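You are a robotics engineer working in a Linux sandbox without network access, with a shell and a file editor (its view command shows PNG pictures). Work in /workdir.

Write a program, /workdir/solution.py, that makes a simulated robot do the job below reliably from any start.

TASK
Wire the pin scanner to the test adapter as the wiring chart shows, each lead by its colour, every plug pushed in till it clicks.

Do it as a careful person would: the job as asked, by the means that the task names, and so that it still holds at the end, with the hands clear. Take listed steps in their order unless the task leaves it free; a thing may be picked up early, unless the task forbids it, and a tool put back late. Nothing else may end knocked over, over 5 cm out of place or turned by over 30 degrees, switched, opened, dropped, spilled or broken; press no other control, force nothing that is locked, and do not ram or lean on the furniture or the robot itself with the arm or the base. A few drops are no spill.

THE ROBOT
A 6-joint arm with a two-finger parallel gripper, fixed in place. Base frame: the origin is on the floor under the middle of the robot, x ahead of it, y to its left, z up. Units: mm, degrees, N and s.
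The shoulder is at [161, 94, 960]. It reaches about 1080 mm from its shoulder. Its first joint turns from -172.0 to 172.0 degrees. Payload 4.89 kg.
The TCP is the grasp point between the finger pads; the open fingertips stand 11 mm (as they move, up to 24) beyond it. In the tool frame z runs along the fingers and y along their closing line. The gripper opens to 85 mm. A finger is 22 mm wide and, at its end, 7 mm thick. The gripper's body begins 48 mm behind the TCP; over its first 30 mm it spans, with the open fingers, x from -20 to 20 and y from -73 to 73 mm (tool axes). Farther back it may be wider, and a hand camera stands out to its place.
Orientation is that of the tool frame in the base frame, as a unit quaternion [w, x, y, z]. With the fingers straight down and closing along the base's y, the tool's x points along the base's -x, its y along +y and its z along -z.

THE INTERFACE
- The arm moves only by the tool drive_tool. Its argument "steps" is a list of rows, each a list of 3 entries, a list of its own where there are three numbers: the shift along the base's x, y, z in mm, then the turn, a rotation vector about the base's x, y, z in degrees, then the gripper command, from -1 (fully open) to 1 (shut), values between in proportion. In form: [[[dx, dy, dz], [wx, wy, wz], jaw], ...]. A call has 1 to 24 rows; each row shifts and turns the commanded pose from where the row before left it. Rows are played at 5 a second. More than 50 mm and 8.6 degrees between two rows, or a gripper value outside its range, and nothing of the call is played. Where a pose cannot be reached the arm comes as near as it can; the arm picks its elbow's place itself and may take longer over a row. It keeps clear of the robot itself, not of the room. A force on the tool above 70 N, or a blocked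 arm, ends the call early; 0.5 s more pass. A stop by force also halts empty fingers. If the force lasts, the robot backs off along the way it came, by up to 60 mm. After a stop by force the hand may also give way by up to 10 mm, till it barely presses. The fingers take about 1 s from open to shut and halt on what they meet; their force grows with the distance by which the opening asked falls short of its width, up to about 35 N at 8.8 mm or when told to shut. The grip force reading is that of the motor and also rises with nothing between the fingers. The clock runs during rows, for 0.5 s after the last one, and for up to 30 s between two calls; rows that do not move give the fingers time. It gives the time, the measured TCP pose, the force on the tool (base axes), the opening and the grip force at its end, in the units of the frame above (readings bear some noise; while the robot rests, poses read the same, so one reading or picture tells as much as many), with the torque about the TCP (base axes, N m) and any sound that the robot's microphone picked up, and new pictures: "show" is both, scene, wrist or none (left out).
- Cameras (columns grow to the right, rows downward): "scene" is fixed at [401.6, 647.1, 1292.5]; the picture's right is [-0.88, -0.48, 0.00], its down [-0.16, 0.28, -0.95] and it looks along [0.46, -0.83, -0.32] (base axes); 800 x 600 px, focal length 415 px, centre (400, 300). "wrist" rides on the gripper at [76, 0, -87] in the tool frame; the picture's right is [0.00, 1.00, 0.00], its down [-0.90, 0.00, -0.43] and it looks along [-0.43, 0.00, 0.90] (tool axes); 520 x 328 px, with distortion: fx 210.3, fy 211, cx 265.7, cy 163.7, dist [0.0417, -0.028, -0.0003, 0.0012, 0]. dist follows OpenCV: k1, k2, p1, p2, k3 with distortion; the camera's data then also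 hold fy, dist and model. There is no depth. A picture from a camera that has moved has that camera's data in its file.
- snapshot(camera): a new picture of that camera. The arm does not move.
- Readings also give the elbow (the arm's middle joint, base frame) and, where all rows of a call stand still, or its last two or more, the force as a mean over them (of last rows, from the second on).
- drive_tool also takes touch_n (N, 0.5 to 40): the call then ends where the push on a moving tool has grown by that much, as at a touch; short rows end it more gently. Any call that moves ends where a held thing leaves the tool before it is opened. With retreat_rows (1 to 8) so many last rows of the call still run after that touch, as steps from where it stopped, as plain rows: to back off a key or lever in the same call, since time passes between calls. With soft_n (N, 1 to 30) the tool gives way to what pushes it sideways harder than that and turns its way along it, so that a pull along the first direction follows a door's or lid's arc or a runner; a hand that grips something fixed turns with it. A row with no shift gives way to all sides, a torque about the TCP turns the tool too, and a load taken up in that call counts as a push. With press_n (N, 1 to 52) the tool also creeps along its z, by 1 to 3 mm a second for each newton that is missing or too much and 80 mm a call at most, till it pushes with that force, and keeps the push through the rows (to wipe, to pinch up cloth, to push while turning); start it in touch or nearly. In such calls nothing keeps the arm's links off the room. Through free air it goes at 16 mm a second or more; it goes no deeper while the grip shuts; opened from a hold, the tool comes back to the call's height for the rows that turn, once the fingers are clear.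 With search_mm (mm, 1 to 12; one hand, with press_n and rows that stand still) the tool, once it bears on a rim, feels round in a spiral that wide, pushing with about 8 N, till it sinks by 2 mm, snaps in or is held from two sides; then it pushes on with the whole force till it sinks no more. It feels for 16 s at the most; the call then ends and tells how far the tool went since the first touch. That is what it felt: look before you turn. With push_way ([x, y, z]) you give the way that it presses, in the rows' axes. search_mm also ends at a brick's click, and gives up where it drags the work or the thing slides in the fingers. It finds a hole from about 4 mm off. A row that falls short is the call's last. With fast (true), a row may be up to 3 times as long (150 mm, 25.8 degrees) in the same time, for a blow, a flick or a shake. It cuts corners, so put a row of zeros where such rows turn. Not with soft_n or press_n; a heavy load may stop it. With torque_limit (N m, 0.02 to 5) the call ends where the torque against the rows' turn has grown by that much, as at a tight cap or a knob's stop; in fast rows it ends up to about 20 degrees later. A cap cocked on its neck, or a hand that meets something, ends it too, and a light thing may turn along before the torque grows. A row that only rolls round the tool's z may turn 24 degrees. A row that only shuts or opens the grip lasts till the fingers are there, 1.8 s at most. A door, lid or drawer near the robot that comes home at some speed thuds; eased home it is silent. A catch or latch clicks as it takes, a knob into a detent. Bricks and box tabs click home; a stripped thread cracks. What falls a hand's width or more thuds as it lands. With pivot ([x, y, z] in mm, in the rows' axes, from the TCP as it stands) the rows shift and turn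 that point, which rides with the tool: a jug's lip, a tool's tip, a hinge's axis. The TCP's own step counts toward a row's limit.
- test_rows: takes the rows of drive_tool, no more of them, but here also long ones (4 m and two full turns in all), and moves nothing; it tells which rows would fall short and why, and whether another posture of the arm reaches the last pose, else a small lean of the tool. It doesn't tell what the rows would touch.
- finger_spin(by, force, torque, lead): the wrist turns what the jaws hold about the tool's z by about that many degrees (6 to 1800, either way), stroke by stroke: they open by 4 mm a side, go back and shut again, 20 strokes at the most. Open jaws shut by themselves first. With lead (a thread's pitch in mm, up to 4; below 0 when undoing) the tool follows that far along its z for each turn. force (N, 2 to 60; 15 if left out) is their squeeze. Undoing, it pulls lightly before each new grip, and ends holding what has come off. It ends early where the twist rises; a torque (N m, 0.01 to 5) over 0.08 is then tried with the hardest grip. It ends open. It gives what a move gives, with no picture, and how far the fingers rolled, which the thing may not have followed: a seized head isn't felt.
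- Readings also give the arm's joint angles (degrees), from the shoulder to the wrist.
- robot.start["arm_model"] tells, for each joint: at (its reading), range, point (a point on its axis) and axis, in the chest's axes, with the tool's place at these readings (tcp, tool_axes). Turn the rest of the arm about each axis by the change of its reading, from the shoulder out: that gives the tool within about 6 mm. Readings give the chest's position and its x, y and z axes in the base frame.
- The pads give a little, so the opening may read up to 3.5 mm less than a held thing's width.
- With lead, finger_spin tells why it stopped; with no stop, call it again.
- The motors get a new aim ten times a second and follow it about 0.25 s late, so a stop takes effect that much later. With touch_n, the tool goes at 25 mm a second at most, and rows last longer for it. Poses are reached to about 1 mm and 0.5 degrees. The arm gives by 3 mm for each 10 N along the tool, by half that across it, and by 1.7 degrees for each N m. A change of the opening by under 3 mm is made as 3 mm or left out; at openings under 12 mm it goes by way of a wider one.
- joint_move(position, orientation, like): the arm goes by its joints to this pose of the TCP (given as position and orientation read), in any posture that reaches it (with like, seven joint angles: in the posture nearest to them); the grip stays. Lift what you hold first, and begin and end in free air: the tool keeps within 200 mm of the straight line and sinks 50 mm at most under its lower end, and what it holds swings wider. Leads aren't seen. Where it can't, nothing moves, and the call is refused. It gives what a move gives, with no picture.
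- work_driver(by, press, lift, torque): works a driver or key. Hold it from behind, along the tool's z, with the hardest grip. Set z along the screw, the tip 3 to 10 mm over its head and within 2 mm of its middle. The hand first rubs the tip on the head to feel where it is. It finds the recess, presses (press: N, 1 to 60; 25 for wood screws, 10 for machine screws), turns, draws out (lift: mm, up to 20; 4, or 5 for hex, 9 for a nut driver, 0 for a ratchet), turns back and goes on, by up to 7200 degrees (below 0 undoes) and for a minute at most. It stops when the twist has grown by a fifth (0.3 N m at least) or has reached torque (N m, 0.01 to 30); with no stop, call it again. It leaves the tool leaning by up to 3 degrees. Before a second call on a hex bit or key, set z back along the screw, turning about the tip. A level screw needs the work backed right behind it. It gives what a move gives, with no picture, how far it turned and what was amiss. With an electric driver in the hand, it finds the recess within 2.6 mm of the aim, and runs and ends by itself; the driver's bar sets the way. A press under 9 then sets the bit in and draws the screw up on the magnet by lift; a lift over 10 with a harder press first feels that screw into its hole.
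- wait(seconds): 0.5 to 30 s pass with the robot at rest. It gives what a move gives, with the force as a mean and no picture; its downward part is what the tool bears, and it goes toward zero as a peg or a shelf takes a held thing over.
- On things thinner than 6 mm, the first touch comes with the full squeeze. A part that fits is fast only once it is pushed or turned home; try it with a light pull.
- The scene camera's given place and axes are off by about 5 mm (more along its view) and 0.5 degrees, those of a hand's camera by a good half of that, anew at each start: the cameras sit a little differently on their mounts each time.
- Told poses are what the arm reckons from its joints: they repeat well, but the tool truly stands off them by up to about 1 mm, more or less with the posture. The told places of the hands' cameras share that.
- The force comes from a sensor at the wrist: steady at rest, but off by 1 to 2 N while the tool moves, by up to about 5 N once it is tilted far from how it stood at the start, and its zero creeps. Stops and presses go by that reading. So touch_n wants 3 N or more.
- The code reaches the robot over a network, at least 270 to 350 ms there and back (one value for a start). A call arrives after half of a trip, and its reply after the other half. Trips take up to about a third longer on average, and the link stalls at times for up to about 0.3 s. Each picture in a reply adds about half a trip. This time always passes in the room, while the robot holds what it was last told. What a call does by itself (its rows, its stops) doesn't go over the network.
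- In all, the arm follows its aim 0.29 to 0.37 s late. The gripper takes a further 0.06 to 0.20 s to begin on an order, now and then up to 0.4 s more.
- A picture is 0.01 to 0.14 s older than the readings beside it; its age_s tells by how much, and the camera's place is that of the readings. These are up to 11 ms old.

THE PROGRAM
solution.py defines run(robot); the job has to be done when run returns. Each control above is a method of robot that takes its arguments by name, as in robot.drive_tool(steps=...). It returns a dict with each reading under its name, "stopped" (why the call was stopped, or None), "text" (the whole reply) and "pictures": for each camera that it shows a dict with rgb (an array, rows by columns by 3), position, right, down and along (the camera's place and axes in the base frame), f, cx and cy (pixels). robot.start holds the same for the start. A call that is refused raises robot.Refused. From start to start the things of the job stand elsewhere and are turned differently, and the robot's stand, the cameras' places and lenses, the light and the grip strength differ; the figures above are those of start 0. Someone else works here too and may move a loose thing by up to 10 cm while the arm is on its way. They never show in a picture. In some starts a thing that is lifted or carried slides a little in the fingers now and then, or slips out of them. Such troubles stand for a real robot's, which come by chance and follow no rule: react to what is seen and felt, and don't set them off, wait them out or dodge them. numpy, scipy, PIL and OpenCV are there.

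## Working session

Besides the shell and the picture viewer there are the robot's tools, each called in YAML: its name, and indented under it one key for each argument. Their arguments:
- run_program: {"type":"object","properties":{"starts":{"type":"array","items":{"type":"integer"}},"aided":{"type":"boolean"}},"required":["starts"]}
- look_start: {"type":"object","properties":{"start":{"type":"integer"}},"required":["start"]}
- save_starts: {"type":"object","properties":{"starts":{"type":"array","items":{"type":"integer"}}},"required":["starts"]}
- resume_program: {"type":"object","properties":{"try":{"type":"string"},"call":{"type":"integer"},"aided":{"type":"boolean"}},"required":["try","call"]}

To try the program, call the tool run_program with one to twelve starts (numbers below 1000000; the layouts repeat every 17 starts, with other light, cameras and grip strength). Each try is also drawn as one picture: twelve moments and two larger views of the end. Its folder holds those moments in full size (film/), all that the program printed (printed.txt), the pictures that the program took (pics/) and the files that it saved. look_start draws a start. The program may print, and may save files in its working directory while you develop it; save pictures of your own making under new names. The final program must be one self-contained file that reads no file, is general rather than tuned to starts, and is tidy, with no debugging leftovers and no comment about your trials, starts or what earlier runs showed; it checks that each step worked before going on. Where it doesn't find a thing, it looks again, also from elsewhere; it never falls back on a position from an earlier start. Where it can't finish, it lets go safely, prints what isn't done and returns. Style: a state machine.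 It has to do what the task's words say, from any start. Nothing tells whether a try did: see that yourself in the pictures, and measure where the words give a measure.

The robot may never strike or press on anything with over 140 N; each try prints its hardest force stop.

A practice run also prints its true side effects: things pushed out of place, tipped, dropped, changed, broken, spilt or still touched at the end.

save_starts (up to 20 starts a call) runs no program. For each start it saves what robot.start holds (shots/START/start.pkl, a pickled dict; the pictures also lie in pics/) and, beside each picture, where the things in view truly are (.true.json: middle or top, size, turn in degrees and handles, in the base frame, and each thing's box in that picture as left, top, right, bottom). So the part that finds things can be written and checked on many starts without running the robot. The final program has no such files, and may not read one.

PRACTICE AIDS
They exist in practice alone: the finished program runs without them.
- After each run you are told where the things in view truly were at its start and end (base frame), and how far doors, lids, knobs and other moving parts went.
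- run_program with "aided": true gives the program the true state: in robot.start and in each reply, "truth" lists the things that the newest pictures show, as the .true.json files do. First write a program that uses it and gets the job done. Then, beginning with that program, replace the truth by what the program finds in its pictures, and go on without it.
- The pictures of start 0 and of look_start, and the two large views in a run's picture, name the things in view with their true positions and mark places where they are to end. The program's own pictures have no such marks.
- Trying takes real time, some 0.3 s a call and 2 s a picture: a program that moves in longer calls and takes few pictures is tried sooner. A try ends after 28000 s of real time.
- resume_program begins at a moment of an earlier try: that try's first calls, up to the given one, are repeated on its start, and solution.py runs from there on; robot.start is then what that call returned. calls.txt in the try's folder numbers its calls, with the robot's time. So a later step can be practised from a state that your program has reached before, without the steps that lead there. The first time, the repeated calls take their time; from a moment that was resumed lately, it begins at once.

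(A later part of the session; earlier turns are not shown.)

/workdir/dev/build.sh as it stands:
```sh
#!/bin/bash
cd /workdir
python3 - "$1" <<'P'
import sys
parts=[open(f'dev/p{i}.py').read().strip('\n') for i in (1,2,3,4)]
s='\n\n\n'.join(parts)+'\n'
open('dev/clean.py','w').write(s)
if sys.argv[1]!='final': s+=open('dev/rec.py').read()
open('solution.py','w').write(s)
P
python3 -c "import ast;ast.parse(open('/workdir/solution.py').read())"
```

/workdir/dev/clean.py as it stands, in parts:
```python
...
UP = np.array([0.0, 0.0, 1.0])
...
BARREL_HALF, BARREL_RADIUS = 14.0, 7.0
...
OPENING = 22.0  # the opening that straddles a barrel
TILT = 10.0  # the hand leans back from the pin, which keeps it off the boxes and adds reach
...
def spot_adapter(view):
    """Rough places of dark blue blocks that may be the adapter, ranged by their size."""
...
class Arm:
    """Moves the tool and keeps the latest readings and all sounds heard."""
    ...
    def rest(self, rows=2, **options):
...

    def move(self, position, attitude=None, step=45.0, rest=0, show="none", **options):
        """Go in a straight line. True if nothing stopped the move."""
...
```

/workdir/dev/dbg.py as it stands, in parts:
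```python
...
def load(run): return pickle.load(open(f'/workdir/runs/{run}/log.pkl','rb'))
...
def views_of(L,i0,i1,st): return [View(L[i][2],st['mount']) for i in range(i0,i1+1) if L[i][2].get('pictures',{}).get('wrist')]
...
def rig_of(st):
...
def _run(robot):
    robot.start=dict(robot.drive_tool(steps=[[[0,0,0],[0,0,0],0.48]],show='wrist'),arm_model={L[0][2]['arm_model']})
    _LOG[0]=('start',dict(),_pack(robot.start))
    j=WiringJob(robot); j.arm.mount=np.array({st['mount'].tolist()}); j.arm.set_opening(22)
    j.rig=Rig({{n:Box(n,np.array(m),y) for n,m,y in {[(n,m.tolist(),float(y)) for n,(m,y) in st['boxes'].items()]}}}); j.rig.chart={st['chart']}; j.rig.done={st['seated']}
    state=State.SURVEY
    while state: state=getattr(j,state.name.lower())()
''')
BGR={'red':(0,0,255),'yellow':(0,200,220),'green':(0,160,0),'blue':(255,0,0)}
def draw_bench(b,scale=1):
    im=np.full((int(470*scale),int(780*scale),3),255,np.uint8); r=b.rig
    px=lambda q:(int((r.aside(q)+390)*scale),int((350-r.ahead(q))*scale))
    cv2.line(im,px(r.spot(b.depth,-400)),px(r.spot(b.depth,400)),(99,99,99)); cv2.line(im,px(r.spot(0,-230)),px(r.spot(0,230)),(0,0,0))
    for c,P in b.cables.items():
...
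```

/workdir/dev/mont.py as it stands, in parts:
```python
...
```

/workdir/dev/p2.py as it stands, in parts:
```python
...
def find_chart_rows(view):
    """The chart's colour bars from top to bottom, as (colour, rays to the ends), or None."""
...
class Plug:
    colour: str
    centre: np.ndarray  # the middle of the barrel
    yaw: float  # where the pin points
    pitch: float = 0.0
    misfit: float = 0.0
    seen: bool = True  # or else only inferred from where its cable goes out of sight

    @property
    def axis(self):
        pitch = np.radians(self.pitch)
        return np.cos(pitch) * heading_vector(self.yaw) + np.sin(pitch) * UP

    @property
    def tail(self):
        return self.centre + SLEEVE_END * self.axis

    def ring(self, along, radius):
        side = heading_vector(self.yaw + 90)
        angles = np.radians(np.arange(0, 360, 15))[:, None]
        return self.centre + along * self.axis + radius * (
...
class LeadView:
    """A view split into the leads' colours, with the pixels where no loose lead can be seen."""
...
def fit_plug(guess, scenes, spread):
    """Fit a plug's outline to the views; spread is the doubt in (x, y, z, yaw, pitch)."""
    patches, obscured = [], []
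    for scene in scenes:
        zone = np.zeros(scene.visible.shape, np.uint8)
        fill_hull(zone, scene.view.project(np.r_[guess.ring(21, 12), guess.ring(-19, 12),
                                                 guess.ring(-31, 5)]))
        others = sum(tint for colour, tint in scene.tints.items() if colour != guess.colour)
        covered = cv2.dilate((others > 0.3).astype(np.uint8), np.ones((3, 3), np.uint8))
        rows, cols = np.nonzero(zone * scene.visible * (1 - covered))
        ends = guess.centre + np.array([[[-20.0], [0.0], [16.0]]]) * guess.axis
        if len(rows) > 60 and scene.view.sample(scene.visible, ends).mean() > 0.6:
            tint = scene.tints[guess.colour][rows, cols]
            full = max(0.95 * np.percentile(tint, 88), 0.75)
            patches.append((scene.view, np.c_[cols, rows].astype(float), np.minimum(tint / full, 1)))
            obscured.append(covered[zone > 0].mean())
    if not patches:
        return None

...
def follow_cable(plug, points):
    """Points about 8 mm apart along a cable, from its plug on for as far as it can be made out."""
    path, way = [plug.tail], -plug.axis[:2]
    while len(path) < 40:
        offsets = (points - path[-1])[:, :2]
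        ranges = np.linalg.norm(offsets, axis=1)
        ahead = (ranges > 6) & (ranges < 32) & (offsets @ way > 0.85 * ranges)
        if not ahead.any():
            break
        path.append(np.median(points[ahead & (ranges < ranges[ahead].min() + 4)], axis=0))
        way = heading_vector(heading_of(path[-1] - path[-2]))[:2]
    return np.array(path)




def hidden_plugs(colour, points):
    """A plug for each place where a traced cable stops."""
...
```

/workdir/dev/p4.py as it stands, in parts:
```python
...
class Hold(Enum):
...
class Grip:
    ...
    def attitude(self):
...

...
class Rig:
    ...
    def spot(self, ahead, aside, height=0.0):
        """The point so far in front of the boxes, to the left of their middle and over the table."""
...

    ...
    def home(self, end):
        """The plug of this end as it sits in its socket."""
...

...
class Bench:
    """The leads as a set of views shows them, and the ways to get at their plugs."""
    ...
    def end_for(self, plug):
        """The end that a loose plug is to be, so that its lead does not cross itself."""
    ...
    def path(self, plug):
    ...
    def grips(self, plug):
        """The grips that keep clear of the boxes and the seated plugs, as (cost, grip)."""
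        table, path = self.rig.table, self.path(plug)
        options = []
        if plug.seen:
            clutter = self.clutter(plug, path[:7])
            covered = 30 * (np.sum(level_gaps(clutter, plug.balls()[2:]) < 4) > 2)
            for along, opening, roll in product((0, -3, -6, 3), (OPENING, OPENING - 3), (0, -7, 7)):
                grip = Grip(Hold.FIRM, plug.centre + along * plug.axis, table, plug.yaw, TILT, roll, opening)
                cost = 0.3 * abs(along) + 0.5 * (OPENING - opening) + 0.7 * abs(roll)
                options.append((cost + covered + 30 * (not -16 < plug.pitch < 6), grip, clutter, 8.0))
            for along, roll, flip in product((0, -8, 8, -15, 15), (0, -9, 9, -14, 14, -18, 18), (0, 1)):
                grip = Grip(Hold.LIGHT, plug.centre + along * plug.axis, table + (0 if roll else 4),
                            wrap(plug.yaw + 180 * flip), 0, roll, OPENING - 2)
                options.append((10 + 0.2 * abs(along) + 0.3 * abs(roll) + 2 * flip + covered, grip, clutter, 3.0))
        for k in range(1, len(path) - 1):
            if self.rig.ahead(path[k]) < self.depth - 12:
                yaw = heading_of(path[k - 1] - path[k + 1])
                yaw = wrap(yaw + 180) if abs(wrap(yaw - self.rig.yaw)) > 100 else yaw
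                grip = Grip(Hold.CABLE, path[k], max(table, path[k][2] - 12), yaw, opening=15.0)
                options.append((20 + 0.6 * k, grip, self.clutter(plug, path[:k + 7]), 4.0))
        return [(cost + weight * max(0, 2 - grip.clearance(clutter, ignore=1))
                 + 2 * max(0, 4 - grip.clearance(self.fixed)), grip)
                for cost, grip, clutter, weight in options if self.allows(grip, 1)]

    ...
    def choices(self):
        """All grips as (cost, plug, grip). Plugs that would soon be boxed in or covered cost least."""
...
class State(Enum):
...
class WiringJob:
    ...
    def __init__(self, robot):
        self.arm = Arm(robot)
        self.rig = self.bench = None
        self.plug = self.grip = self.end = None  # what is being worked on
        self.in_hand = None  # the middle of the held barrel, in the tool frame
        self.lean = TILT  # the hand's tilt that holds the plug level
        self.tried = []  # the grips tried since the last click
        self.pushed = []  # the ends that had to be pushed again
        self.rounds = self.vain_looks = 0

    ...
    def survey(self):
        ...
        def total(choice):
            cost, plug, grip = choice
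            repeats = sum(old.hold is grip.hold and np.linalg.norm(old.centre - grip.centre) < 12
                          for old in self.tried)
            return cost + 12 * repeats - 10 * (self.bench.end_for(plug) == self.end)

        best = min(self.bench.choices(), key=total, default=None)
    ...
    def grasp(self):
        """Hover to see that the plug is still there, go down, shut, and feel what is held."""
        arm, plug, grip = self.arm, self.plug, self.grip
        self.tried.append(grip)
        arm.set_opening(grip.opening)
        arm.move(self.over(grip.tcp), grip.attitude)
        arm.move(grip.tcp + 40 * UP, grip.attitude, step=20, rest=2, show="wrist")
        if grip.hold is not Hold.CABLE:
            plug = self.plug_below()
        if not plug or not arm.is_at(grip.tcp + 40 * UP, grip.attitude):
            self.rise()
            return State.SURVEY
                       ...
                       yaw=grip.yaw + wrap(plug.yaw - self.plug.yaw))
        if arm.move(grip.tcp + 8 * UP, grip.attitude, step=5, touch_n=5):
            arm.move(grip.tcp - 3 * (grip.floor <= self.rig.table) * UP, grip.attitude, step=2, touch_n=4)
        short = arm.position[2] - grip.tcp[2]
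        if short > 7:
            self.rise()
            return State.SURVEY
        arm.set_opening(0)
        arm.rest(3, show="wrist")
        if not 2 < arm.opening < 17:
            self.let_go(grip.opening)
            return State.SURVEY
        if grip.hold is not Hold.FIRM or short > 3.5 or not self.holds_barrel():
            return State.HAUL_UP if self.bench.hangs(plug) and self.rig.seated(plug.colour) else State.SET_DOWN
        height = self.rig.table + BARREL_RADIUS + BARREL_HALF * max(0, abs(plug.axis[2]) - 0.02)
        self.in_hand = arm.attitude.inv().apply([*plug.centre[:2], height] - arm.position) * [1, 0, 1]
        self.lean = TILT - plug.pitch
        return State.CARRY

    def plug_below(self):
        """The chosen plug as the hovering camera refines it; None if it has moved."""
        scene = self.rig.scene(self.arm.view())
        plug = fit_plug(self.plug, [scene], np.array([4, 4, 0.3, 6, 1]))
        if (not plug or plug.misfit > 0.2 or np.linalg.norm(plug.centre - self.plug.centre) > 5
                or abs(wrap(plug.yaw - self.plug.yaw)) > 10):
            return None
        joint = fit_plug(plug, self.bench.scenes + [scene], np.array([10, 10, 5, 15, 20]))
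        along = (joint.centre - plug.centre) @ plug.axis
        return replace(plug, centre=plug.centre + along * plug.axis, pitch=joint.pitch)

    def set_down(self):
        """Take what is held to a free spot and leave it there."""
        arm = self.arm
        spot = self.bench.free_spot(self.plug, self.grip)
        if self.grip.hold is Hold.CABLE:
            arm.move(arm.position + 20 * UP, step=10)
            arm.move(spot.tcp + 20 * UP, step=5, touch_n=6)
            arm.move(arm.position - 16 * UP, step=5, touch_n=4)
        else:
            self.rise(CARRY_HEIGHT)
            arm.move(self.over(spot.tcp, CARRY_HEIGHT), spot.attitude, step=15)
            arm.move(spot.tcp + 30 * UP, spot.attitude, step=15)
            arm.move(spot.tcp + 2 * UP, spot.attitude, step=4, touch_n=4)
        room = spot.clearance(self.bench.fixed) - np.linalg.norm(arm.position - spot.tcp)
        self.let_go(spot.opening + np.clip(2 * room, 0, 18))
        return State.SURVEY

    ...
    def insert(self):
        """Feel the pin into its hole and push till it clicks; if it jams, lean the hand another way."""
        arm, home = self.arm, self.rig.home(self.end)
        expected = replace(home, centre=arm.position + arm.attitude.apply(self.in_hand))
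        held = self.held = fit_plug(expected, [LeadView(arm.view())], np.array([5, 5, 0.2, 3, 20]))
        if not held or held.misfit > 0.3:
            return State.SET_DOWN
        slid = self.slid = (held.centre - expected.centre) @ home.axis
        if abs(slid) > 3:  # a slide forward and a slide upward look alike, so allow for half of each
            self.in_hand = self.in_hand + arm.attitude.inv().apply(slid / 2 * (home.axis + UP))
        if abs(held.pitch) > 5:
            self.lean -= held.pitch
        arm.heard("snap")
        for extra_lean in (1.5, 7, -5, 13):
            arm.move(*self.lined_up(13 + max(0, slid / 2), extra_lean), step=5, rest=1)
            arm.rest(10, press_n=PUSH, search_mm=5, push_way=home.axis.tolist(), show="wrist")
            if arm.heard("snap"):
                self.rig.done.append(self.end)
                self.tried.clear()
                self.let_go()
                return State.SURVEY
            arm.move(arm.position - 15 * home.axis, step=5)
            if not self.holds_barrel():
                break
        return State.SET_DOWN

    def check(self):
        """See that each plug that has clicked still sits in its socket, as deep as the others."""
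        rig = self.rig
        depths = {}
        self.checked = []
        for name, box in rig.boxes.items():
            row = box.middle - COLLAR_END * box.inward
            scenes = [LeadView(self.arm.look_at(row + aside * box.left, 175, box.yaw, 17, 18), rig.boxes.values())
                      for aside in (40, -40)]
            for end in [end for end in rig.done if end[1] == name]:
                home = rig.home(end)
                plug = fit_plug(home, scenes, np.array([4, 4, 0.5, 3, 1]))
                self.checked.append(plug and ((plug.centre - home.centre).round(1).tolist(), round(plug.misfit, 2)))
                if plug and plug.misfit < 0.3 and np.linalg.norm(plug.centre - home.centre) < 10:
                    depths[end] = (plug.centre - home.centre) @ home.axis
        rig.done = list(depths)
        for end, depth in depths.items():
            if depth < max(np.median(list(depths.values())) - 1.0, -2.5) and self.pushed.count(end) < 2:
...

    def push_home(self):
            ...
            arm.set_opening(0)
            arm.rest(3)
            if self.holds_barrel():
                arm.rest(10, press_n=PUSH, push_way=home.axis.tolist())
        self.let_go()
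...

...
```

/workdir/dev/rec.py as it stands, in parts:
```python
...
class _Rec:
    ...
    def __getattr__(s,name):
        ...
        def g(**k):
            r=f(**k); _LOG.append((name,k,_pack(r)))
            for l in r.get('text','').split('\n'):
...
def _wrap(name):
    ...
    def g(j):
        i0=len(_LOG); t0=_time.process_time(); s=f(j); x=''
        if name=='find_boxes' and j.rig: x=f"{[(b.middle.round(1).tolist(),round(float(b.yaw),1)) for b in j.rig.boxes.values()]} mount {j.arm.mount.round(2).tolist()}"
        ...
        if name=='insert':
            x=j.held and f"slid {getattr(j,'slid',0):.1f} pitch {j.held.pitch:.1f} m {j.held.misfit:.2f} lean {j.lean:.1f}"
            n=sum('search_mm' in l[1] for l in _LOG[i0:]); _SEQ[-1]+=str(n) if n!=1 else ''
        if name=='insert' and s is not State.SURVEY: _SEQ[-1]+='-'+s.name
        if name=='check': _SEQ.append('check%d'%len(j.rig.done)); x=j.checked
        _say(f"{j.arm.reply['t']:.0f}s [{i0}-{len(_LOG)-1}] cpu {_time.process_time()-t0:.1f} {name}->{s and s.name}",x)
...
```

View /workdir/v/b.png

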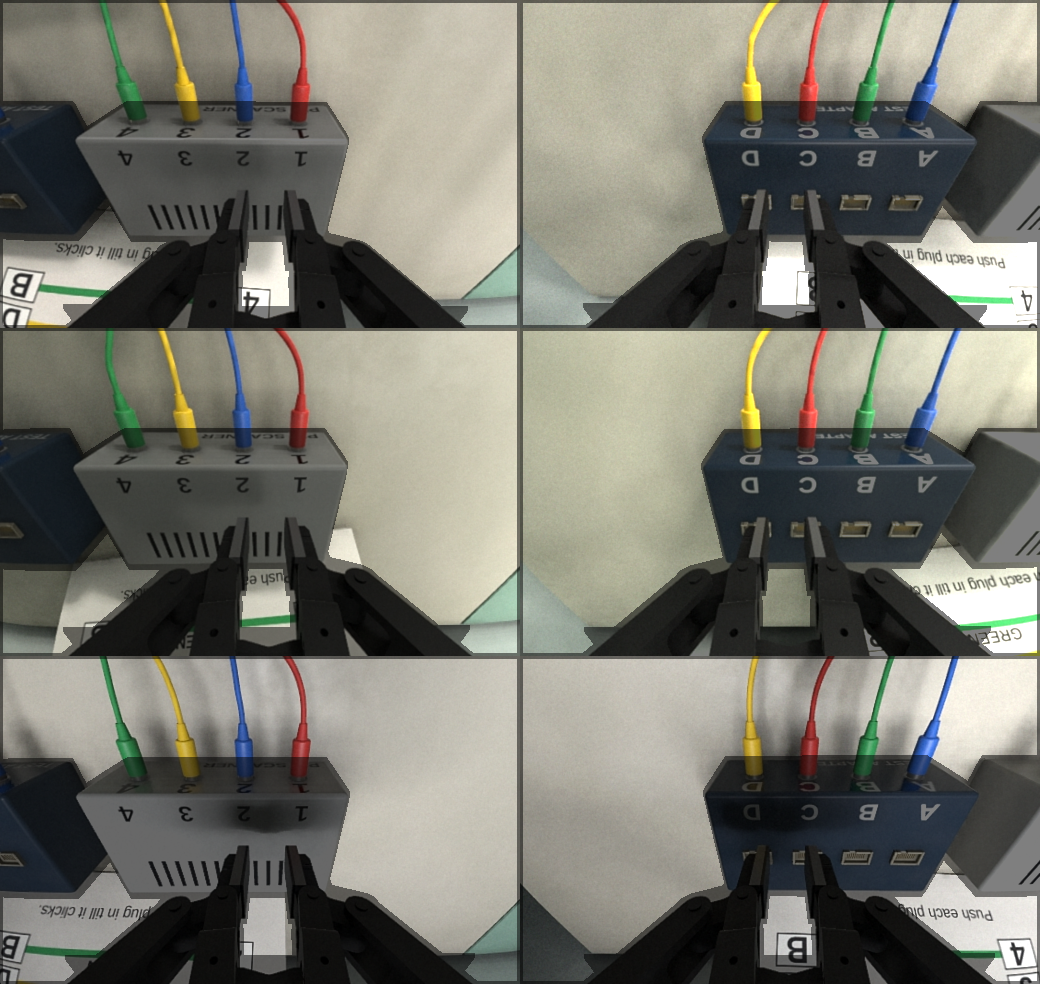

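```bash
cd /workdir; for s in 4 9; do echo == $s; tail -1 runs/010_start$s/printed.txt; sed -n '/check->/,$p' runs/010_start$s/trace.txt | grep -v 'set_down->\|carry->INS' | tail -n 34 | cut -c1-190| sed 's/cpu [0-9.]* //'; done
```

```text
== 4
bL b yL y g2 y r r g bC b check2 bC r-miss rC rL-miss rC r-miss rC (pop) check1 rC yL-miss yC yC yC (pop, thud) check1 yL yL yL yL yL bC yC yL yL yL yL yL yL yC yC yL yL t=3374
1902s [411-415] grasp->SET_DOWN w 13.6 z 0.1 inhand [-5.5  0.  23.1]
1965s [422-428] survey->GRASP n=9 D280 yellow-adapter seen 1 at [ 735. -280.  751.] yaw -88 pitch -24 m 0.09 LIGHT d=0 roll 0 op 20.0
2007s [429-433] grasp->SET_DOWN w 13.6 z 0.5 inhand [-5.5  0.  23.1]
2060s [440-446] survey->GRASP n=9 D280 yellow-adapter seen 1 at [ 739. -281.  751.] yaw -87 pitch -24 m 0.10 LIGHT d=15 roll 0 op 20.0
2101s [447-451] grasp->SET_DOWN w 13.6 z 0.1 inhand [-5.5  0.  23.1]
2158s [458-464] survey->GRASP n=9 D280 yellow-adapter seen 1 at [ 738. -279.  751.] yaw -86 pitch -25 m 0.09 LIGHT d=15 roll 0 op 20.0
2200s [465-469] grasp->SET_DOWN w 13.9 z 0.6 inhand [-5.5  0.  23.1]
2259s [476-482] survey->GRASP n=9 D280 blue-scanner seen 1 at [834. 144. 768.] yaw 14 pitch -13 m 0.20 CABLE d=53 roll 0.0 op 15.0
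2302s [483-487] grasp->SET_DOWN w 2.5 z 0.4 inhand [-5.5  0.  23.1]
2346s [493-499] survey->GRASP n=9 D280 yellow-adapter seen 1 at [ 741. -283.  751.] yaw -84 pitch -24 m 0.10 CABLE d=34 roll 0.0 op 15.0
2389s [500-504] grasp->SET_DOWN w 6.5 z 0.3 inhand [-5.5  0.  23.1]
2444s [510-516] survey->GRASP n=8 D280 yellow-adapter seen 1 at [ 755. -240.  751.] yaw -81 pitch -23 m 0.08 LIGHT d=0 roll 0 op 20.0
2486s [517-521] grasp->SET_DOWN w 13.6 z -0.2 inhand [-5.5  0.  23.1]
2540s [528-534] survey->GRASP n=9 D280 yellow-adapter seen 1 at [ 768. -241.  754.] yaw -95 pitch -31 m 0.09 LIGHT d=0 roll 0 op 20.0
2582s [535-539] grasp->SET_DOWN w 13.6 z -0.2 inhand [-5.5  0.  23.1]
     # 540 heard snap |  | None [768.2, -240.9, 832.7] [-0.5, 0.8, -0.8] 13.6
2639s [546-552] survey->GRASP n=8 D278 yellow-adapter seen 1 at [ 762. -240.  755.] yaw -102 pitch -33 m 0.08 LIGHT d=15 roll 0 op 20.0
2682s [553-557] grasp->SET_DOWN w 13.6 z 0.6 inhand [-5.5  0.  23.1]
2738s [564-570] survey->GRASP n=9 D280 yellow-adapter seen 1 at [ 752. -279.  751.] yaw -81 pitch -25 m 0.11 LIGHT d=0 roll 0 op 20.0
2779s [571-575] grasp->SET_DOWN w 13.6 z 0.7 inhand [-5.5  0.  23.1]
2834s [582-588] survey->GRASP n=9 D278 yellow-adapter seen 1 at [ 758. -280.  751.] yaw -79 pitch -24 m 0.10 LIGHT d=15 roll 0 op 20.0
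2876s [589-593] grasp->SET_DOWN w 13.6 z 0.6 inhand [-5.5  0.  23.1]
2934s [600-606] survey->GRASP n=9 D280 yellow-adapter seen 1 at [ 759. -280.  751.] yaw -76 pitch -24 m 0.10 LIGHT d=8 roll 0 op 20.0
2975s [607-611] grasp->SET_DOWN w 13.6 z -0.2 inhand [-5.5  0.  23.1]
3033s [618-624] survey->GRASP n=9 D280 yellow-adapter seen 1 at [ 759. -280.  751.] yaw -74 pitch -24 m 0.10 CABLE d=35 roll 0.0 op 15.0
3074s [625-629] grasp->SET_DOWN w 2.5 z -0.6 inhand [-5.5  0.  23.1]
3124s [635-641] survey->GRASP n=9 D280 yellow-adapter seen 1 at [ 765. -238.  751.] yaw -85 pitch -22 m 0.06 CABLE d=35 roll 0.0 op 15.0
3166s [642-646] grasp->SET_DOWN w 6.5 z 0.1 inhand [-5.5  0.  23.1]
3218s [652-658] survey->GRASP n=8 D280 yellow-adapter seen 1 at [ 747. -234.  751.] yaw -90 pitch -20 m 0.05 LIGHT d=8 roll 0 op 20.0
3260s [659-663] grasp->SET_DOWN w 13.6 z -0.8 inhand [-5.5  0.  23.1]
3315s [670-676] survey->GRASP n=9 D280 yellow-adapter seen 1 at [ 744. -241.  751.] yaw -99 pitch -21 m 0.05 LIGHT d=8 roll 0 op 20.0
3357s [677-681] grasp->SET_DOWN w 13.6 z -0.2 inhand [-5.5  0.  23.1]
3370s [688-687] survey->FINISH 
3374s [688-689] finish->None 
== 9
y bL b r y b g r g check4 rC rC rC rL-miss rC (pop)-miss check4 r rC rC rC rC rC (pop) check5 rL rL rL rL rL rL rL rC rL rC rL rC rL rL rC rL rL rC rC rL t=2777
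1624s [424-430] survey->GRASP n=5 D278 red-adapter seen 1 at [ 837. -135.  752.] yaw 32 pitch -26 m 0.02 LIGHT d=15 roll 0 op 20.0
1662s [431-435] grasp->SET_DOWN w 14.1 z -0.2 inhand [ 0.5  0.  19.6]
1699s [442-448] survey->GRASP n=5 D280 red-adapter seen 1 at [ 820. -126.  752.] yaw 45 pitch -27 m 0.03 LIGHT d=0 roll 0 op 20.0
1729s [449-453] grasp->SET_DOWN w 14.1 z 0.0 inhand [ 0.5  0.  19.6]
1767s [460-466] survey->GRASP n=4 D278 red-adapter seen 1 at [ 820. -131.  752.] yaw 42 pitch -27 m 0.02 LIGHT d=15 roll 0 op 20.0
1802s [467-471] grasp->SET_DOWN w 13.7 z -0.2 inhand [ 0.5  0.  19.6]
1840s [478-484] survey->GRASP n=5 D278 red-adapter seen 1 at [ 821. -134.  752.] yaw 40 pitch -28 m 0.03 CABLE d=34 roll 0.0 op 15.0
1878s [485-489] grasp->SET_DOWN w 7.2 z -0.5 inhand [ 0.5  0.  19.6]
1912s [495-501] survey->GRASP n=5 D278 red-adapter seen 1 at [ 807. -126.  752.] yaw 44 pitch -27 m 0.03 LIGHT d=0 roll 0 op 20.0
1951s [502-506] grasp->SET_DOWN w 13.7 z 0.4 inhand [ 0.5  0.  19.6]
1990s [513-519] survey->GRASP n=4 D278 red-adapter seen 1 at [ 817. -128.  752.] yaw 39 pitch -26 m 0.03 CABLE d=43 roll 0.0 op 15.0
2032s [520-524] grasp->SET_DOWN w 2.5 z -0.0 inhand [ 0.5  0.  19.6]
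2066s [530-536] survey->GRASP n=5 D278 red-adapter seen 1 at [ 791. -124.  752.] yaw 46 pitch -27 m 0.04 LIGHT d=0 roll 0 op 20.0
2104s [537-541] grasp->SET_DOWN w 13.7 z -0.1 inhand [ 0.5  0.  19.6]
2144s [548-554] survey->GRASP n=3 D278 red-adapter seen 1 at [ 823. -125.  753.] yaw 0 pitch -27 m 0.02 CABLE d=33 roll 0.0 op 15.0
2187s [555-559] grasp->SET_DOWN w 6.8 z 0.7 inhand [ 0.5  0.  19.6]
2220s [565-571] survey->GRASP n=5 D280 red-adapter seen 1 at [ 800. -124.  752.] yaw 36 pitch -26 m 0.03 LIGHT d=15 roll 0 op 20.0
2254s [572-576] grasp->SET_DOWN w 14.1 z 0.1 inhand [ 0.5  0.  19.6]
2291s [583-589] survey->GRASP n=5 D278 red-adapter seen 1 at [ 816. -115.  752.] yaw 17 pitch -25 m 0.02 LIGHT d=8 roll 0 op 20.0
2326s [590-594] grasp->SET_DOWN w 13.7 z -0.2 inhand [ 0.5  0.  19.6]
2362s [601-607] survey->GRASP n=3 D280 red-adapter seen 1 at [ 815. -125.  754.] yaw 28 pitch -29 m 0.03 CABLE d=48 roll 0.0 op 15.0
2400s [608-612] grasp->SET_DOWN w 2.9 z 0.5 inhand [ 0.5  0.  19.6]
2434s [618-624] survey->GRASP n=4 D278 red-adapter seen 1 at [ 785. -122.  752.] yaw 45 pitch -27 m 0.03 LIGHT d=8 roll 0 op 20.0
2474s [625-629] grasp->SET_DOWN w 13.7 z 0.2 inhand [ 0.5  0.  19.6]
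2511s [636-642] survey->GRASP n=5 D280 red-adapter seen 1 at [ 800. -128.  753.] yaw 34 pitch -27 m 0.02 LIGHT d=15 roll 0 op 20.0
2544s [643-647] grasp->SET_DOWN w 13.7 z 0.2 inhand [ 0.5  0.  19.6]
2581s [654-660] survey->GRASP n=4 D278 red-adapter seen 1 at [ 818. -126.  754.] yaw 10 pitch -28 m 0.02 CABLE d=41 roll 0.0 op 15.0
2622s [661-665] grasp->SET_DOWN w 2.9 z 0.1 inhand [ 0.5  0.  19.6]
2656s [671-677] survey->GRASP n=5 D280 red-adapter seen 1 at [ 789. -126.  752.] yaw 37 pitch -26 m 0.02 CABLE d=42 roll 0.0 op 15.0
2690s [678-682] grasp->SET_DOWN w 2.5 z 0.8 inhand [ 0.5  0.  19.6]
2723s [688-694] survey->GRASP n=5 D276 red-adapter seen 1 at [ 782. -142.  752.] yaw 32 pitch -24 m 0.02 LIGHT d=0 roll 0 op 20.0
2760s [695-699] grasp->SET_DOWN w 14.1 z 0.6 inhand [ 0.5  0.  19.6]
2774s [706-705] survey->FINISH 
2777s [706-707] finish->None 
```

```bash
cd /workdir; tail -qn1 runs/010_start*/printed.txt; grep -n '#' runs/010_start4/trace.txt | grep -v snap | cut -c1-220
```

```text
yL r b yL y g y r2 gL g2 b check8 t=573
y bL gL g r b y b g r check8 t=506
b rL r yL y b g rL r y gL g check8 t=566
yL y bL b b g rL r y r g check8 t=544
b y r g y r g bC bC bC bC bC bC b check8 t=625
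g yL-miss yC y b r g y b2 rC rL rC r check8 check8 check8 t=669
y bL b rL r g y g b rC r check8 t=543
bL b yL y g2 y r r g bC b check2 bC r-miss rC rL-miss rC r-miss rC (pop) check1 rC yL-miss yC yC yC (pop, thud) check1 yL yL yL yL yL bC yC yL yL yL yL yL yL yC yC yL yL t=3374
bL b2 y r g bL b yC y r2 gL g check7 gC gC gC (pop) check6 g rC rC-miss rC rC (pop) check7 rC rC rL r check6 gC gC-miss gC-miss gC gC gC-miss gC (pop) check3 gC gC gL g bC bC rC rC rC t=2714
b yL y g y rL r g b r check8 t=500
r y b g y-poor y g r b check8 t=476
y bL b r y b g r g check4 rC rC rC rL-miss rC (pop)-miss check4 r rC rC rC rC rC (pop) check5 rL rL rL rL rL rL rL rC rL rC rL rC rL rL rC rL rL rC rC rL t=2777
22:     # 87 heard None | 10: sank  | [7.3, 0.3, 3.5] [829.1, 42.9, 807.2] [-1.2, -1.4, -0.3] 13.9
72:     # 296 heard pop | 3: the force on the tool passed its limit at 70 N (the readi | None [792.6, -168.0, 805.6] [7.9, 0.3, -6.1] 2.5
89:     # 378 heard pop, thud | 3: the force on the tool changed by as much as was asked; th | None [784.7, -212.4, 818.0] [-0.4, 0.2, -1.6] 2.5
```

```bash
cd /workdir; grep 'survey->\|grasp->' runs/010_start14/trace.txt | tail -n 16 | cut -c1-190| sed 's/cpu [0-9.]* //'; python3 dev/dbg.py 010_start14 2 14
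```

```text
335s [115-119] grasp->CARRY w 13.6 z 1.6 inhand [ 0.3  0.  20.1]
367s [128-131] survey->GRASP n=1 D276 blue-adapter seen 1 at [748. -76. 747.] yaw 14 pitch -4 m 0.09 CABLE d=114 roll 0.0 op 15.0
380s [132-136] grasp->SET_DOWN w 3.6 z 1.5 inhand [ 0.3  0.  20.1]
401s [142-145] survey->GRASP n=1 D276 blue-adapter seen 1 at [ 726. -112.  747.] yaw 31 pitch -1 m 0.10 CABLE d=116 roll 0.0 op 15.0
414s [146-150] grasp->SET_DOWN w 3.6 z 1.4 inhand [ 0.3  0.  20.1]
435s [156-159] survey->GRASP n=1 D280 blue-adapter seen 1 at [ 699. -137.  746.] yaw 49 pitch -0 m 0.08 CABLE d=115 roll 0.0 op 15.0
449s [160-164] grasp->SET_DOWN w 3.6 z 1.3 inhand [ 0.3  0.  20.1]
470s [170-173] survey->GRASP n=1 D280 blue-adapter seen 1 at [ 684. -149.  747.] yaw 58 pitch 0 m 0.10 CABLE d=110 roll 0.0 op 15.0
483s [174-178] grasp->SET_DOWN w 3.6 z 1.3 inhand [ 0.3  0.  20.1]
504s [184-187] survey->GRASP n=1 D276 blue-adapter seen 1 at [ 663. -144.  746.] yaw 30 pitch -0 m 0.10 CABLE d=137 roll 0.0 op 15.0
518s [188-192] grasp->SET_DOWN w 3.2 z 1.7 inhand [ 0.3  0.  20.1]
540s [198-201] survey->GRASP n=1 D280 blue-adapter seen 1 at [ 666. -145.  747.] yaw 20 pitch -1 m 0.10 CABLE d=74 roll 0.0 op 15.0
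553s [202-206] grasp->SET_DOWN w 3.6 z 1.4 inhand [ 0.3  0.  20.1]
575s [212-215] survey->GRASP n=1 D280 blue-adapter seen 1 at [630. -97. 746.] yaw -18 pitch 2 m 0.01 FIRM d=0 roll 0 op 22.0
588s [216-220] grasp->CARRY w 14.0 z 1.4 inhand [ 0.   0.  19.8]
610s [229-228] survey->CHECK 
```

View /workdir/v/a.png

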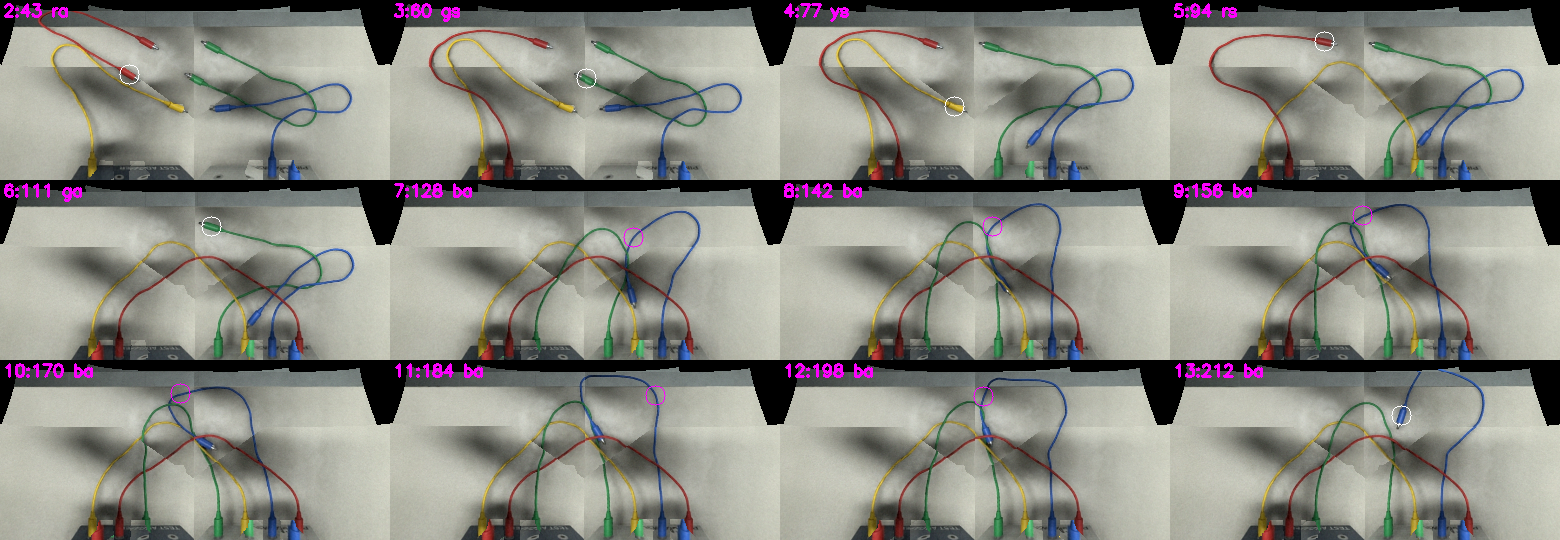

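```bash
cd /workdir; for s in 1 4 5 15; do echo == $s; grep -B3 -A2 '# .* heard None | 10' runs/010_start$s/trace.txt | grep -v carry | cut -c1-170| sed 's/cpu [0-9.]* //'; done; grep -B1 'grasp->SET_DOWN' runs/010_start7/trace.txt; grep -h 'insert->' runs/010_start*/trace.txt | awk '{print $7,$9,$11}' | sort -n | awk 'NR<=6||NR>=92' | tr '\n' ';'; ls runs/010_start1
```

```text
== 1
356s [124-127] survey->GRASP n=3 D280 red-scanner seen 1 at [748. -99. 745.] yaw 74 pitch 1 m 0.01 FIRM d=0 roll 0 op 22.0
370s [128-132] grasp->CARRY w 14.1 z 1.8 inhand [-0.1 -0.  20.4]
     # 138 heard None | 10: sank  | [7.1, 0.3, 3.7] [878.7, 176.8, 807.8] [-2.6, -0.4, -0.9] 14.1
     # 141 heard snap | 10: sank  | [9.6, -0.1, 2.6] [878.9, 176.9, 803.7] [-2.1, 0.5, 0.9] 14.1
410s [137-143] insert->SURVEY slid 0.9 pitch -2.3 m 0.02 lean 8.8
--
456s [159-162] survey->GRASP n=2 D280 green-adapter seen 1 at [682.  39. 746.] yaw -144 pitch 1 m 0.01 FIRM d=0 roll 0 op 22.0
471s [163-167] grasp->CARRY w 14.1 z 2.0 inhand [ 0.1 -0.  20.4]
     # 173 heard None | 10: sank  | [5.8, -0.2, 3.3] [877.7, -128.6, 807.6] [-3.5, -0.4, 0.8] 14.1
     # 176 heard snap | 10: sank  | [9.4, -0.6, 2.6] [879.0, -129.0, 804.1] [-4.2, 0.0, 1.2] 14.1
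514s [172-178] insert->SURVEY slid 0.8 pitch -3.0 m 0.06 lean 7.8
== 4
220s [73-76] survey->GRASP n=6 D282 green-scanner seen 1 at [686.  24. 745.] yaw -76 pitch 2 m 0.02 FIRM d=0 roll 0 op 22.0
237s [77-81] grasp->CARRY w 13.9 z 2.5 inhand [ 0.8 -0.  20.7]
     # 87 heard None | 10: sank  | [7.3, 0.3, 3.5] [829.1, 42.9, 807.2] [-1.2, -1.4, -0.3] 13.9
     # 90 heard snap | 10: sank  | [10.7, -0.3, 0.9] [830.1, 42.8, 803.4] [-1.8, -0.9, 0.4] 13.9
271s [86-92] insert->SURVEY slid 0.3 pitch -4.0 m 0.04 lean 7.8
== 5
83s [24-27] survey->GRASP n=8 D278 blue-scanner seen 1 at [730. -18. 747.] yaw -102 pitch 1 m 0.02 FIRM d=0 roll 0 op 22.0
99s [28-32] grasp->CARRY w 13.9 z 1.0 inhand [-0.5 -0.  19.4]
     # 38 heard None | 10: sank  | [6.3, 1.0, 4.1] [776.4, 133.3, 807.9] [-1.6, -0.2, -0.2] 13.9
     # 41 heard snap | 10: sank  | [8.1, -0.7, 2.2] [776.9, 131.2, 803.0] [-2.4, 0.8, 1.3] 13.9
143s [37-43] insert->SURVEY slid 0.6 pitch -2.1 m 0.02 lean 7.5
== 15
237s [77-80] cpu 6.2 survey->GRASP n=4 D280 yellow-scanner seen 1 at [ 699. -150.  746.] yaw 69 pitch -1 m 0.05 FIRM d=3 roll 0 op 22.0
255s [81-85] cpu 0.6 grasp->SET_DOWN w 13.1 z 7.5 inhand [ 0.1  0.  19.6]
-0.5 -7.1 0.05;-0.4 -1.0 0.06;-0.4 0.0 0.02;-0.4 0.6 0.07;-0.1 -0.5 0.01;-0.1 -1.5 0.06;1.8 -2.6 0.02;1.9 -1.9 0.04;1.9 -4.0 0.08;1.9 0.1 0.04;1.9 2.9 0.03;2.1 -0.6 0.02;2.4 0.1 0.03;2.8 2.4 0.06;3.3 -0.8 0.01;calls.txt
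film
film.png
log.pkl
pics
printed.txt
solution.py
trace.txt
```

```bash
cd /workdir; sed -n '/check->/,$p' runs/010_start15/trace.txt | cut -c1-330; grep -h 'FIRM' runs/010_start{1,2,6,7,10,11,13,14,15}/trace.txt | sed 's/.*at \[ *//; s/\]//' | awk '{print $3,$7}' | sort -n | uniq -c | tr '\n' ';' | tr -s ' '
python3 - <<'E'
import re
def sub(f,a,b):
    s=open(f).read(); assert s.count(a)==1,(f,a,s.count(a)); open(f,'w').write(s.replace(a,b))
p1,p2,p3,p4,rec=[f'/workdir/dev/{n}.py' for n in ('p1','p2','p3','p4','rec')]
s=open(p1).read(); s=re.sub(r'\n    def distance\(self, points\):.*?excess.max\(-1\), 0\)\n','',s,flags=re.S); open(p1,'w').write(s)
sub(p2,"[[[-20.0], [0.0], [16.0]]]","[[[-20.0], [-6.0], [16.0]]]")
sub(p2,"    return np.array(path)\n\n\n\n\n","    return np.array(path)\n\n\n")
sub(p3,'''    @property
    def force(self):
        return np.array(self.reply.get("mean force", self.reply["ft_force"]), float)

''','')
sub(p4,'''            for along, opening, roll in product((0, -3, -6, 3), (OPENING, OPENING - 3), (0, -7, 7)):
                grip = Grip(Hold.FIRM, plug.centre + along * plug.axis, table, plug.yaw, TILT, roll, opening)
                cost = 0.3 * abs(along) + 0.5 * (OPENING - opening) + 0.7 * abs(roll)
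                options.append((cost + covered + 30 * (not -16 < plug.pitch < 6), grip, clutter, 8.0))
''','''            tilt = TILT + plug.pitch - np.clip(plug.pitch, -8, 3)  # the hand leans along with a steep plug
            for along, opening, roll in product((0, -3, -6, 3), (OPENING, OPENING - 3), (0, -7, 7)):
                grip = Grip(Hold.FIRM, plug.centre + along * plug.axis, table, plug.yaw, tilt, roll, opening)
                cost = 0.3 * abs(along) + 0.5 * (OPENING - opening) + 0.7 * abs(roll) + 0.3 * abs(tilt - TILT)
                options.append((cost + covered + 20 * (plug.pitch > 6), grip, clutter, 8.0))
''')
sub(p4,'''        while state:
            state = getattr(self, state.name.lower())()
''','''        while state:
            try:
                state = getattr(self, state.name.lower())()
            except self.arm.robot.Refused as refusal:
                print(f"The robot refused a move: {refusal}")
                state = None if state is State.FINISH else State.FINISH
''')
sub(p4,'''            repeats = sum(old.hold is grip.hold and np.linalg.norm(old.centre - grip.centre) < 12
                          for old in self.tried)
            return cost + 12 * repeats - 10 * (self.bench.end_for(plug) == self.end)
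''','''            for colour, old in self.tried:
                if colour == plug.colour and old.hold is grip.hold:
                    cost += 12 if np.linalg.norm(old.centre - grip.centre) < 12 else 2
            return cost - 10 * (self.bench.end_for(plug) == self.end)
''')
sub(p4,"self.tried = []  # the grips tried since the last click","self.tried = []  # each (colour, grip) tried since the last click")
sub(p4,"self.tried.append(grip)","self.tried.append((plug.colour, grip))")
sub(p4,'arm.rest(3, show="wrist")','arm.rest(3)')
sub(p4,'''        height = self.rig.table + BARREL_RADIUS + BARREL_HALF * max(0, abs(plug.axis[2]) - 0.02)
        self.in_hand = arm.attitude.inv().apply([*plug.centre[:2], height] - arm.position) * [1, 0, 1]
        self.lean = TILT - plug.pitch
''','''        resting = self.rig.table + BARREL_RADIUS + BARREL_HALF * max(0, abs(plug.axis[2]) - 0.02)
        centre = [*plug.centre[:2], max(resting, plug.centre[2] - 1)]
        self.in_hand = arm.attitude.inv().apply(centre - arm.position) * [1, 0, 1]
        self.lean = grip.tilt - (0 if 0 < plug.pitch < 4 else plug.pitch)
''')
sub(p4,"np.array([10, 10, 5, 15, 20]))\n","np.array([10, 10, 5, 15, 20])) or plug\n")
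sub(p4,'''            arm.move(arm.position + 20 * UP, step=10)
            arm.move(spot.tcp + 20 * UP, step=5, touch_n=6)
            arm.move(arm.position - 16 * UP, step=5, touch_n=4)
''','''            if arm.move(arm.position + 20 * UP, step=5, touch_n=6):
                arm.move(spot.tcp + 20 * UP, step=5, touch_n=5)
                arm.move(arm.position - 16 * UP, step=5, touch_n=4)
''')
sub(p4,"held = self.held = fit","held = fit")
sub(p4,"slid = self.slid = (","slid = (")
sub(p4,"(1.5, 7, -5, 13)","(2.5, 8, -4, 14)")
sub(p4,'push_way=home.axis.tolist(), show="wrist")','push_way=home.axis.tolist())')
sub(p4,"        self.checked = []\n","")
sub(p4,"                self.checked.append(plug and ((plug.centre - home.centre).round(1).tolist(), round(plug.misfit, 2)))\n","")
sub(p4,"175, box.yaw, 17, 18)","175, box.yaw, 12, 18)")
sub(rec,'''            x=j.held and f"slid {getattr(j,'slid',0):.1f} pitch {j.held.pitch:.1f} m {j.held.misfit:.2f} lean {j.lean:.1f}"''',
 '''            g0,h=_FITS[0]; x=h and f"slid {(h.centre-g0.centre)@g0.axis:.1f} pitch {h.pitch:.1f} m {h.misfit:.2f} lean {j.lean:.1f}"''')
sub(rec,"x=j.checked","x=[h and ((h.centre-g0.centre).round(1).tolist(),round(h.misfit,2)) for g0,h in _FITS]")
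sub(rec,"i0=len(_LOG); t0","_FITS.clear(); i0=len(_LOG); t0")
sub(rec,"_SEQ=[]\n","_SEQ=[]; _FITS=[]; _fit=fit_plug\ndef fit_plug(g,*a):\n    p=_fit(g,*a); _FITS.append((g,p)); return p\n")
sub(rec,"            r=f(**k); _LOG","            if 'search_mm' in k: k['show']='wrist'\n            r=f(**k); _LOG")
E
dev/build.sh
cat > /tmp/a.py <<'E'
import sys; sys.path.insert(0,'/workdir/dev')
from dbg import *
L,S=load('010_start4')
for i in range(291,299):
    n,k,r=L[i]; print(i,len(k['steps']),np.round(k['steps'][0][0],1),k.get('touch_n'),r['position'],r['ft_force'],r['grip_width'],str(r['stopped'])[:150])
import glob
for d in sorted(glob.glob('runs/010*')):
    L,S=load(d[5:])
    for name,i0,i1,st in S:
        if name=='set_down' and st['grip'][0]=='CABLE' and i0<230:
            print(d[-7:],[ (L[i][2]['ft_force'][2], bool(L[i][2]['stopped'])) for i in range(i0-2,i0+3)])
E
python3 /tmp/a.py
```

```text
613s [213-216] cpu 1.5 check->PUSH_HOME [([-1.9, -1.3, 0.2], 0.01), ([0.5, 0.3, 0.7], 0.01), ([0.7, -0.2, 0.6], 0.01), ([0.9, 0.0, 0.4], 0.01), ([0.5, 0.2, 0.0], 0.01), ([0.4, -0.3, 0.1], 0.01), ([-2.0, -0.2, 0.1], 0.01), ([0.9, 0.3, 0.4], 0.01)]
629s [217-222] cpu 0.0 push_home->CHECK 
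638s [223-226] cpu 1.3 check->PUSH_HOME [([0.9, 0.2, -0.0], 0.01), ([0.4, 0.4, 0.6], 0.01), ([0.5, -0.2, 0.4], 0.01), ([0.6, 0.2, 0.4], 0.01), ([0.5, 0.3, 0.3], 0.01), ([0.5, -0.3, 0.3], 0.01), ([-2.1, -0.1, 0.3], 0.01), ([0.7, 0.3, 0.5], 0.01)]
654s [227-232] cpu 0.0 push_home->CHECK 
664s [233-236] cpu 1.8 check->FINISH [([1.1, 0.2, -0.2], 0.01), ([0.7, 0.5, 0.4], 0.01), ([0.8, -0.1, 0.3], 0.01), ([1.0, 0.2, 0.3], 0.01), ([0.5, 0.1, -0.3], 0.01), ([0.4, -0.3, -0.2], 0.01), ([0.8, 0.4, 0.1], 0.01), ([0.7, 0.4, 0.3], 0.01)]
669s [237-238] cpu 0.0 finish->None 
 1 745. -0; 2 745. 0; 7 745. 1; 2 746. -0; 4 746. -1; 3 746. 0; 23 746. 1; 13 746. 2; 1 746. 3; 2 747. -1; 1 747. -2; 2 747. 0; 4 747. 1; 3 747. 2; 1 748. -0; 1 748. -1; 2 748. 1; 1 749. -9;291 4 [ -0.1   0.7 -13.3] None [796.7, -170.5, 831.5] [-0.1, -0.4, -0.6] 14.3 None
292 7 [-0.1 -0.1 -4.6] 5 [795.6, -170.8, 799.4] [0.2, 0.1, -0.8] 14.3 None
293 5 [ 0.1 -0.1 -1.7] 4 [796.5, -171.5, 790.9] [-0.1, -0.2, -1.2] 14.3 None
294 3 [0. 0. 0.] None [796.4, -170.6, 790.9] [-0.6, 2.7, -0.9] 6.8 None
295 2 [ 0.  0. 10.] None [796.7, -170.8, 807.0] [3.8, 2.2, -7.5] 6.5 None
296 10 [-4.5  0.8  0.4] 6 [792.6, -168.0, 805.6] [7.9, 0.3, -6.1] 2.5 stopped in row 3: the force on the tool passed its limit at 70 N (the readings are from after the stop); the commanded pose is now the measured one
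297 4 [ 0.  0. -4.] 4 [793.4, -166.1, 799.1] [6.1, 2.8, -9.6] 2.5 stopped in row 1: the force on the tool changed by as much as was asked; the commanded pose now lies on the row's line, as far along as the tool got
298 2 [0. 0. 0.] None [794.0, -165.9, 797.2] [0.1, -0.3, -0.6] 33.2 None
start14 [(0.3, True), (-0.6, False), (-1.1, False), (-1.1, False), (-0.9, False)]
start14 [(-0.5, True), (-0.5, False), (-1.1, False), (-1.0, False), (-0.2, False)]
start14 [(0.4, True), (0.2, False), (-1.2, False), (-1.9, False), (0.1, False)]
start14 [(0.1, True), (-0.3, False), (-1.5, False), (-1.3, False), (0.1, False)]
start14 [(0.0, True), (0.4, False), (-1.7, False), (-0.4, False), (-0.1, False)]
start14 [(0.7, True), (0.0, False), (-1.5, False), (-1.6, False), (-0.4, False)]
start15 [(1.8, True), (1.2, False), (-0.4, False), (0.5, False), (0.4, False)]
start15 [(0.9, True), (0.5, False), (-0.7, False), (-0.6, False), (0.7, False)]
start15 [(0.9, True), (0.4, False), (-0.2, False), (0.5, False), (0.4, False)]
_start2 [(0.7, True), (0.4, False), (-0.3, False), (0.4, False), (-0.1, False)]
_start4 [(1.1, True), (0.7, False), (-0.9, False), (-0.3, False), (0.6, False)]
_start4 [(0.7, False), (0.4, False), (-7.3, False), (-2.1, True), (-1.3, True)]
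_start5 [(1.1, True), (0.1, False), (-0.6, False), (0.1, False), (0.2, False)]
_start5 [(0.4, False), (0.4, False), (-12.6, False), (-1.1, True), (-3.9, True)]
_start9 [(2.2, False), (1.2, False), (-6.4, False), (-0.5, True), (1.7, False)]
_start9 [(0.1, False), (0.4, False), (-4.8, False), (-3.9, True), (0.1, False)]
_start9 [(1.1, False), (0.9, False), (-2.1, False), (-2.7, True), (0.7, False)]
```

```bash
cd /workdir
cat > /tmp/a.py <<'E'
import sys; sys.path.insert(0,'/workdir/dev')
from dbg import *
for run,i0 in (('010_start4',198),('010_start5',210),('010_start9',160)):
    L,S=load(run); st=[s for s in S if s[2]==i0-1][0][3]; rig=rig_of(st)
    V=views_of(L,i0,i0+3,st); out=[]
    for k,name in enumerate(rig.boxes):
        sc=[LeadView(v,rig.boxes.values()) for v in V[2*k:2*k+2]]
        for end in rig.done:
            if end[1]==name:
                g=rig.home(end); p=fit_plug(g,sc,np.array([4,4,.5,3,1])); out.append(p and (round(float((p.centre-g.centre)[0]),1),round(p.misfit,2)))
    print(run,out)
# blank pictures must not raise
name,i0,i1,st=[s for s in S if s[0]=='survey'][0]
for i in range(i0,i1+1): L[i][2]['pictures']['wrist']['rgb'][:]=128
b=Bench(views_of(L,i0,i1,st),rig_of(st),Arm(type('R',(),{'start':L[0][2]}))); print(b.loose,list(b.choices()),b.depth)
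v=views_of(L,i0,i1,st)[0]; print(spot_adapter(v),find_chart_rows(v))
E
python3 /tmp/a.py
```

```text
010_start4 [(-0.0, 0.01), (0.3, 0.01), (-0.3, 0.01), (0.4, 0.01), (-0.2, 0.01), (0.2, 0.01), (-0.0, 0.01), (0.3, 0.01)]
010_start5 [(0.8, 0.01), (1.0, 0.01), (0.3, 0.02), (0.9, 0.01), (-0.0, 0.01), (0.1, 0.01), (0.2, 0.01), (0.1, 0.01)]
010_start9 [(1.1, 0.01), (1.0, 0.01), (1.0, 0.01), (1.0, 0.01), (0.6, 0.01), (0.9, 0.01), (0.8, 0.01), (0.8, 0.01)]
[] [] 310.0
[] None
```

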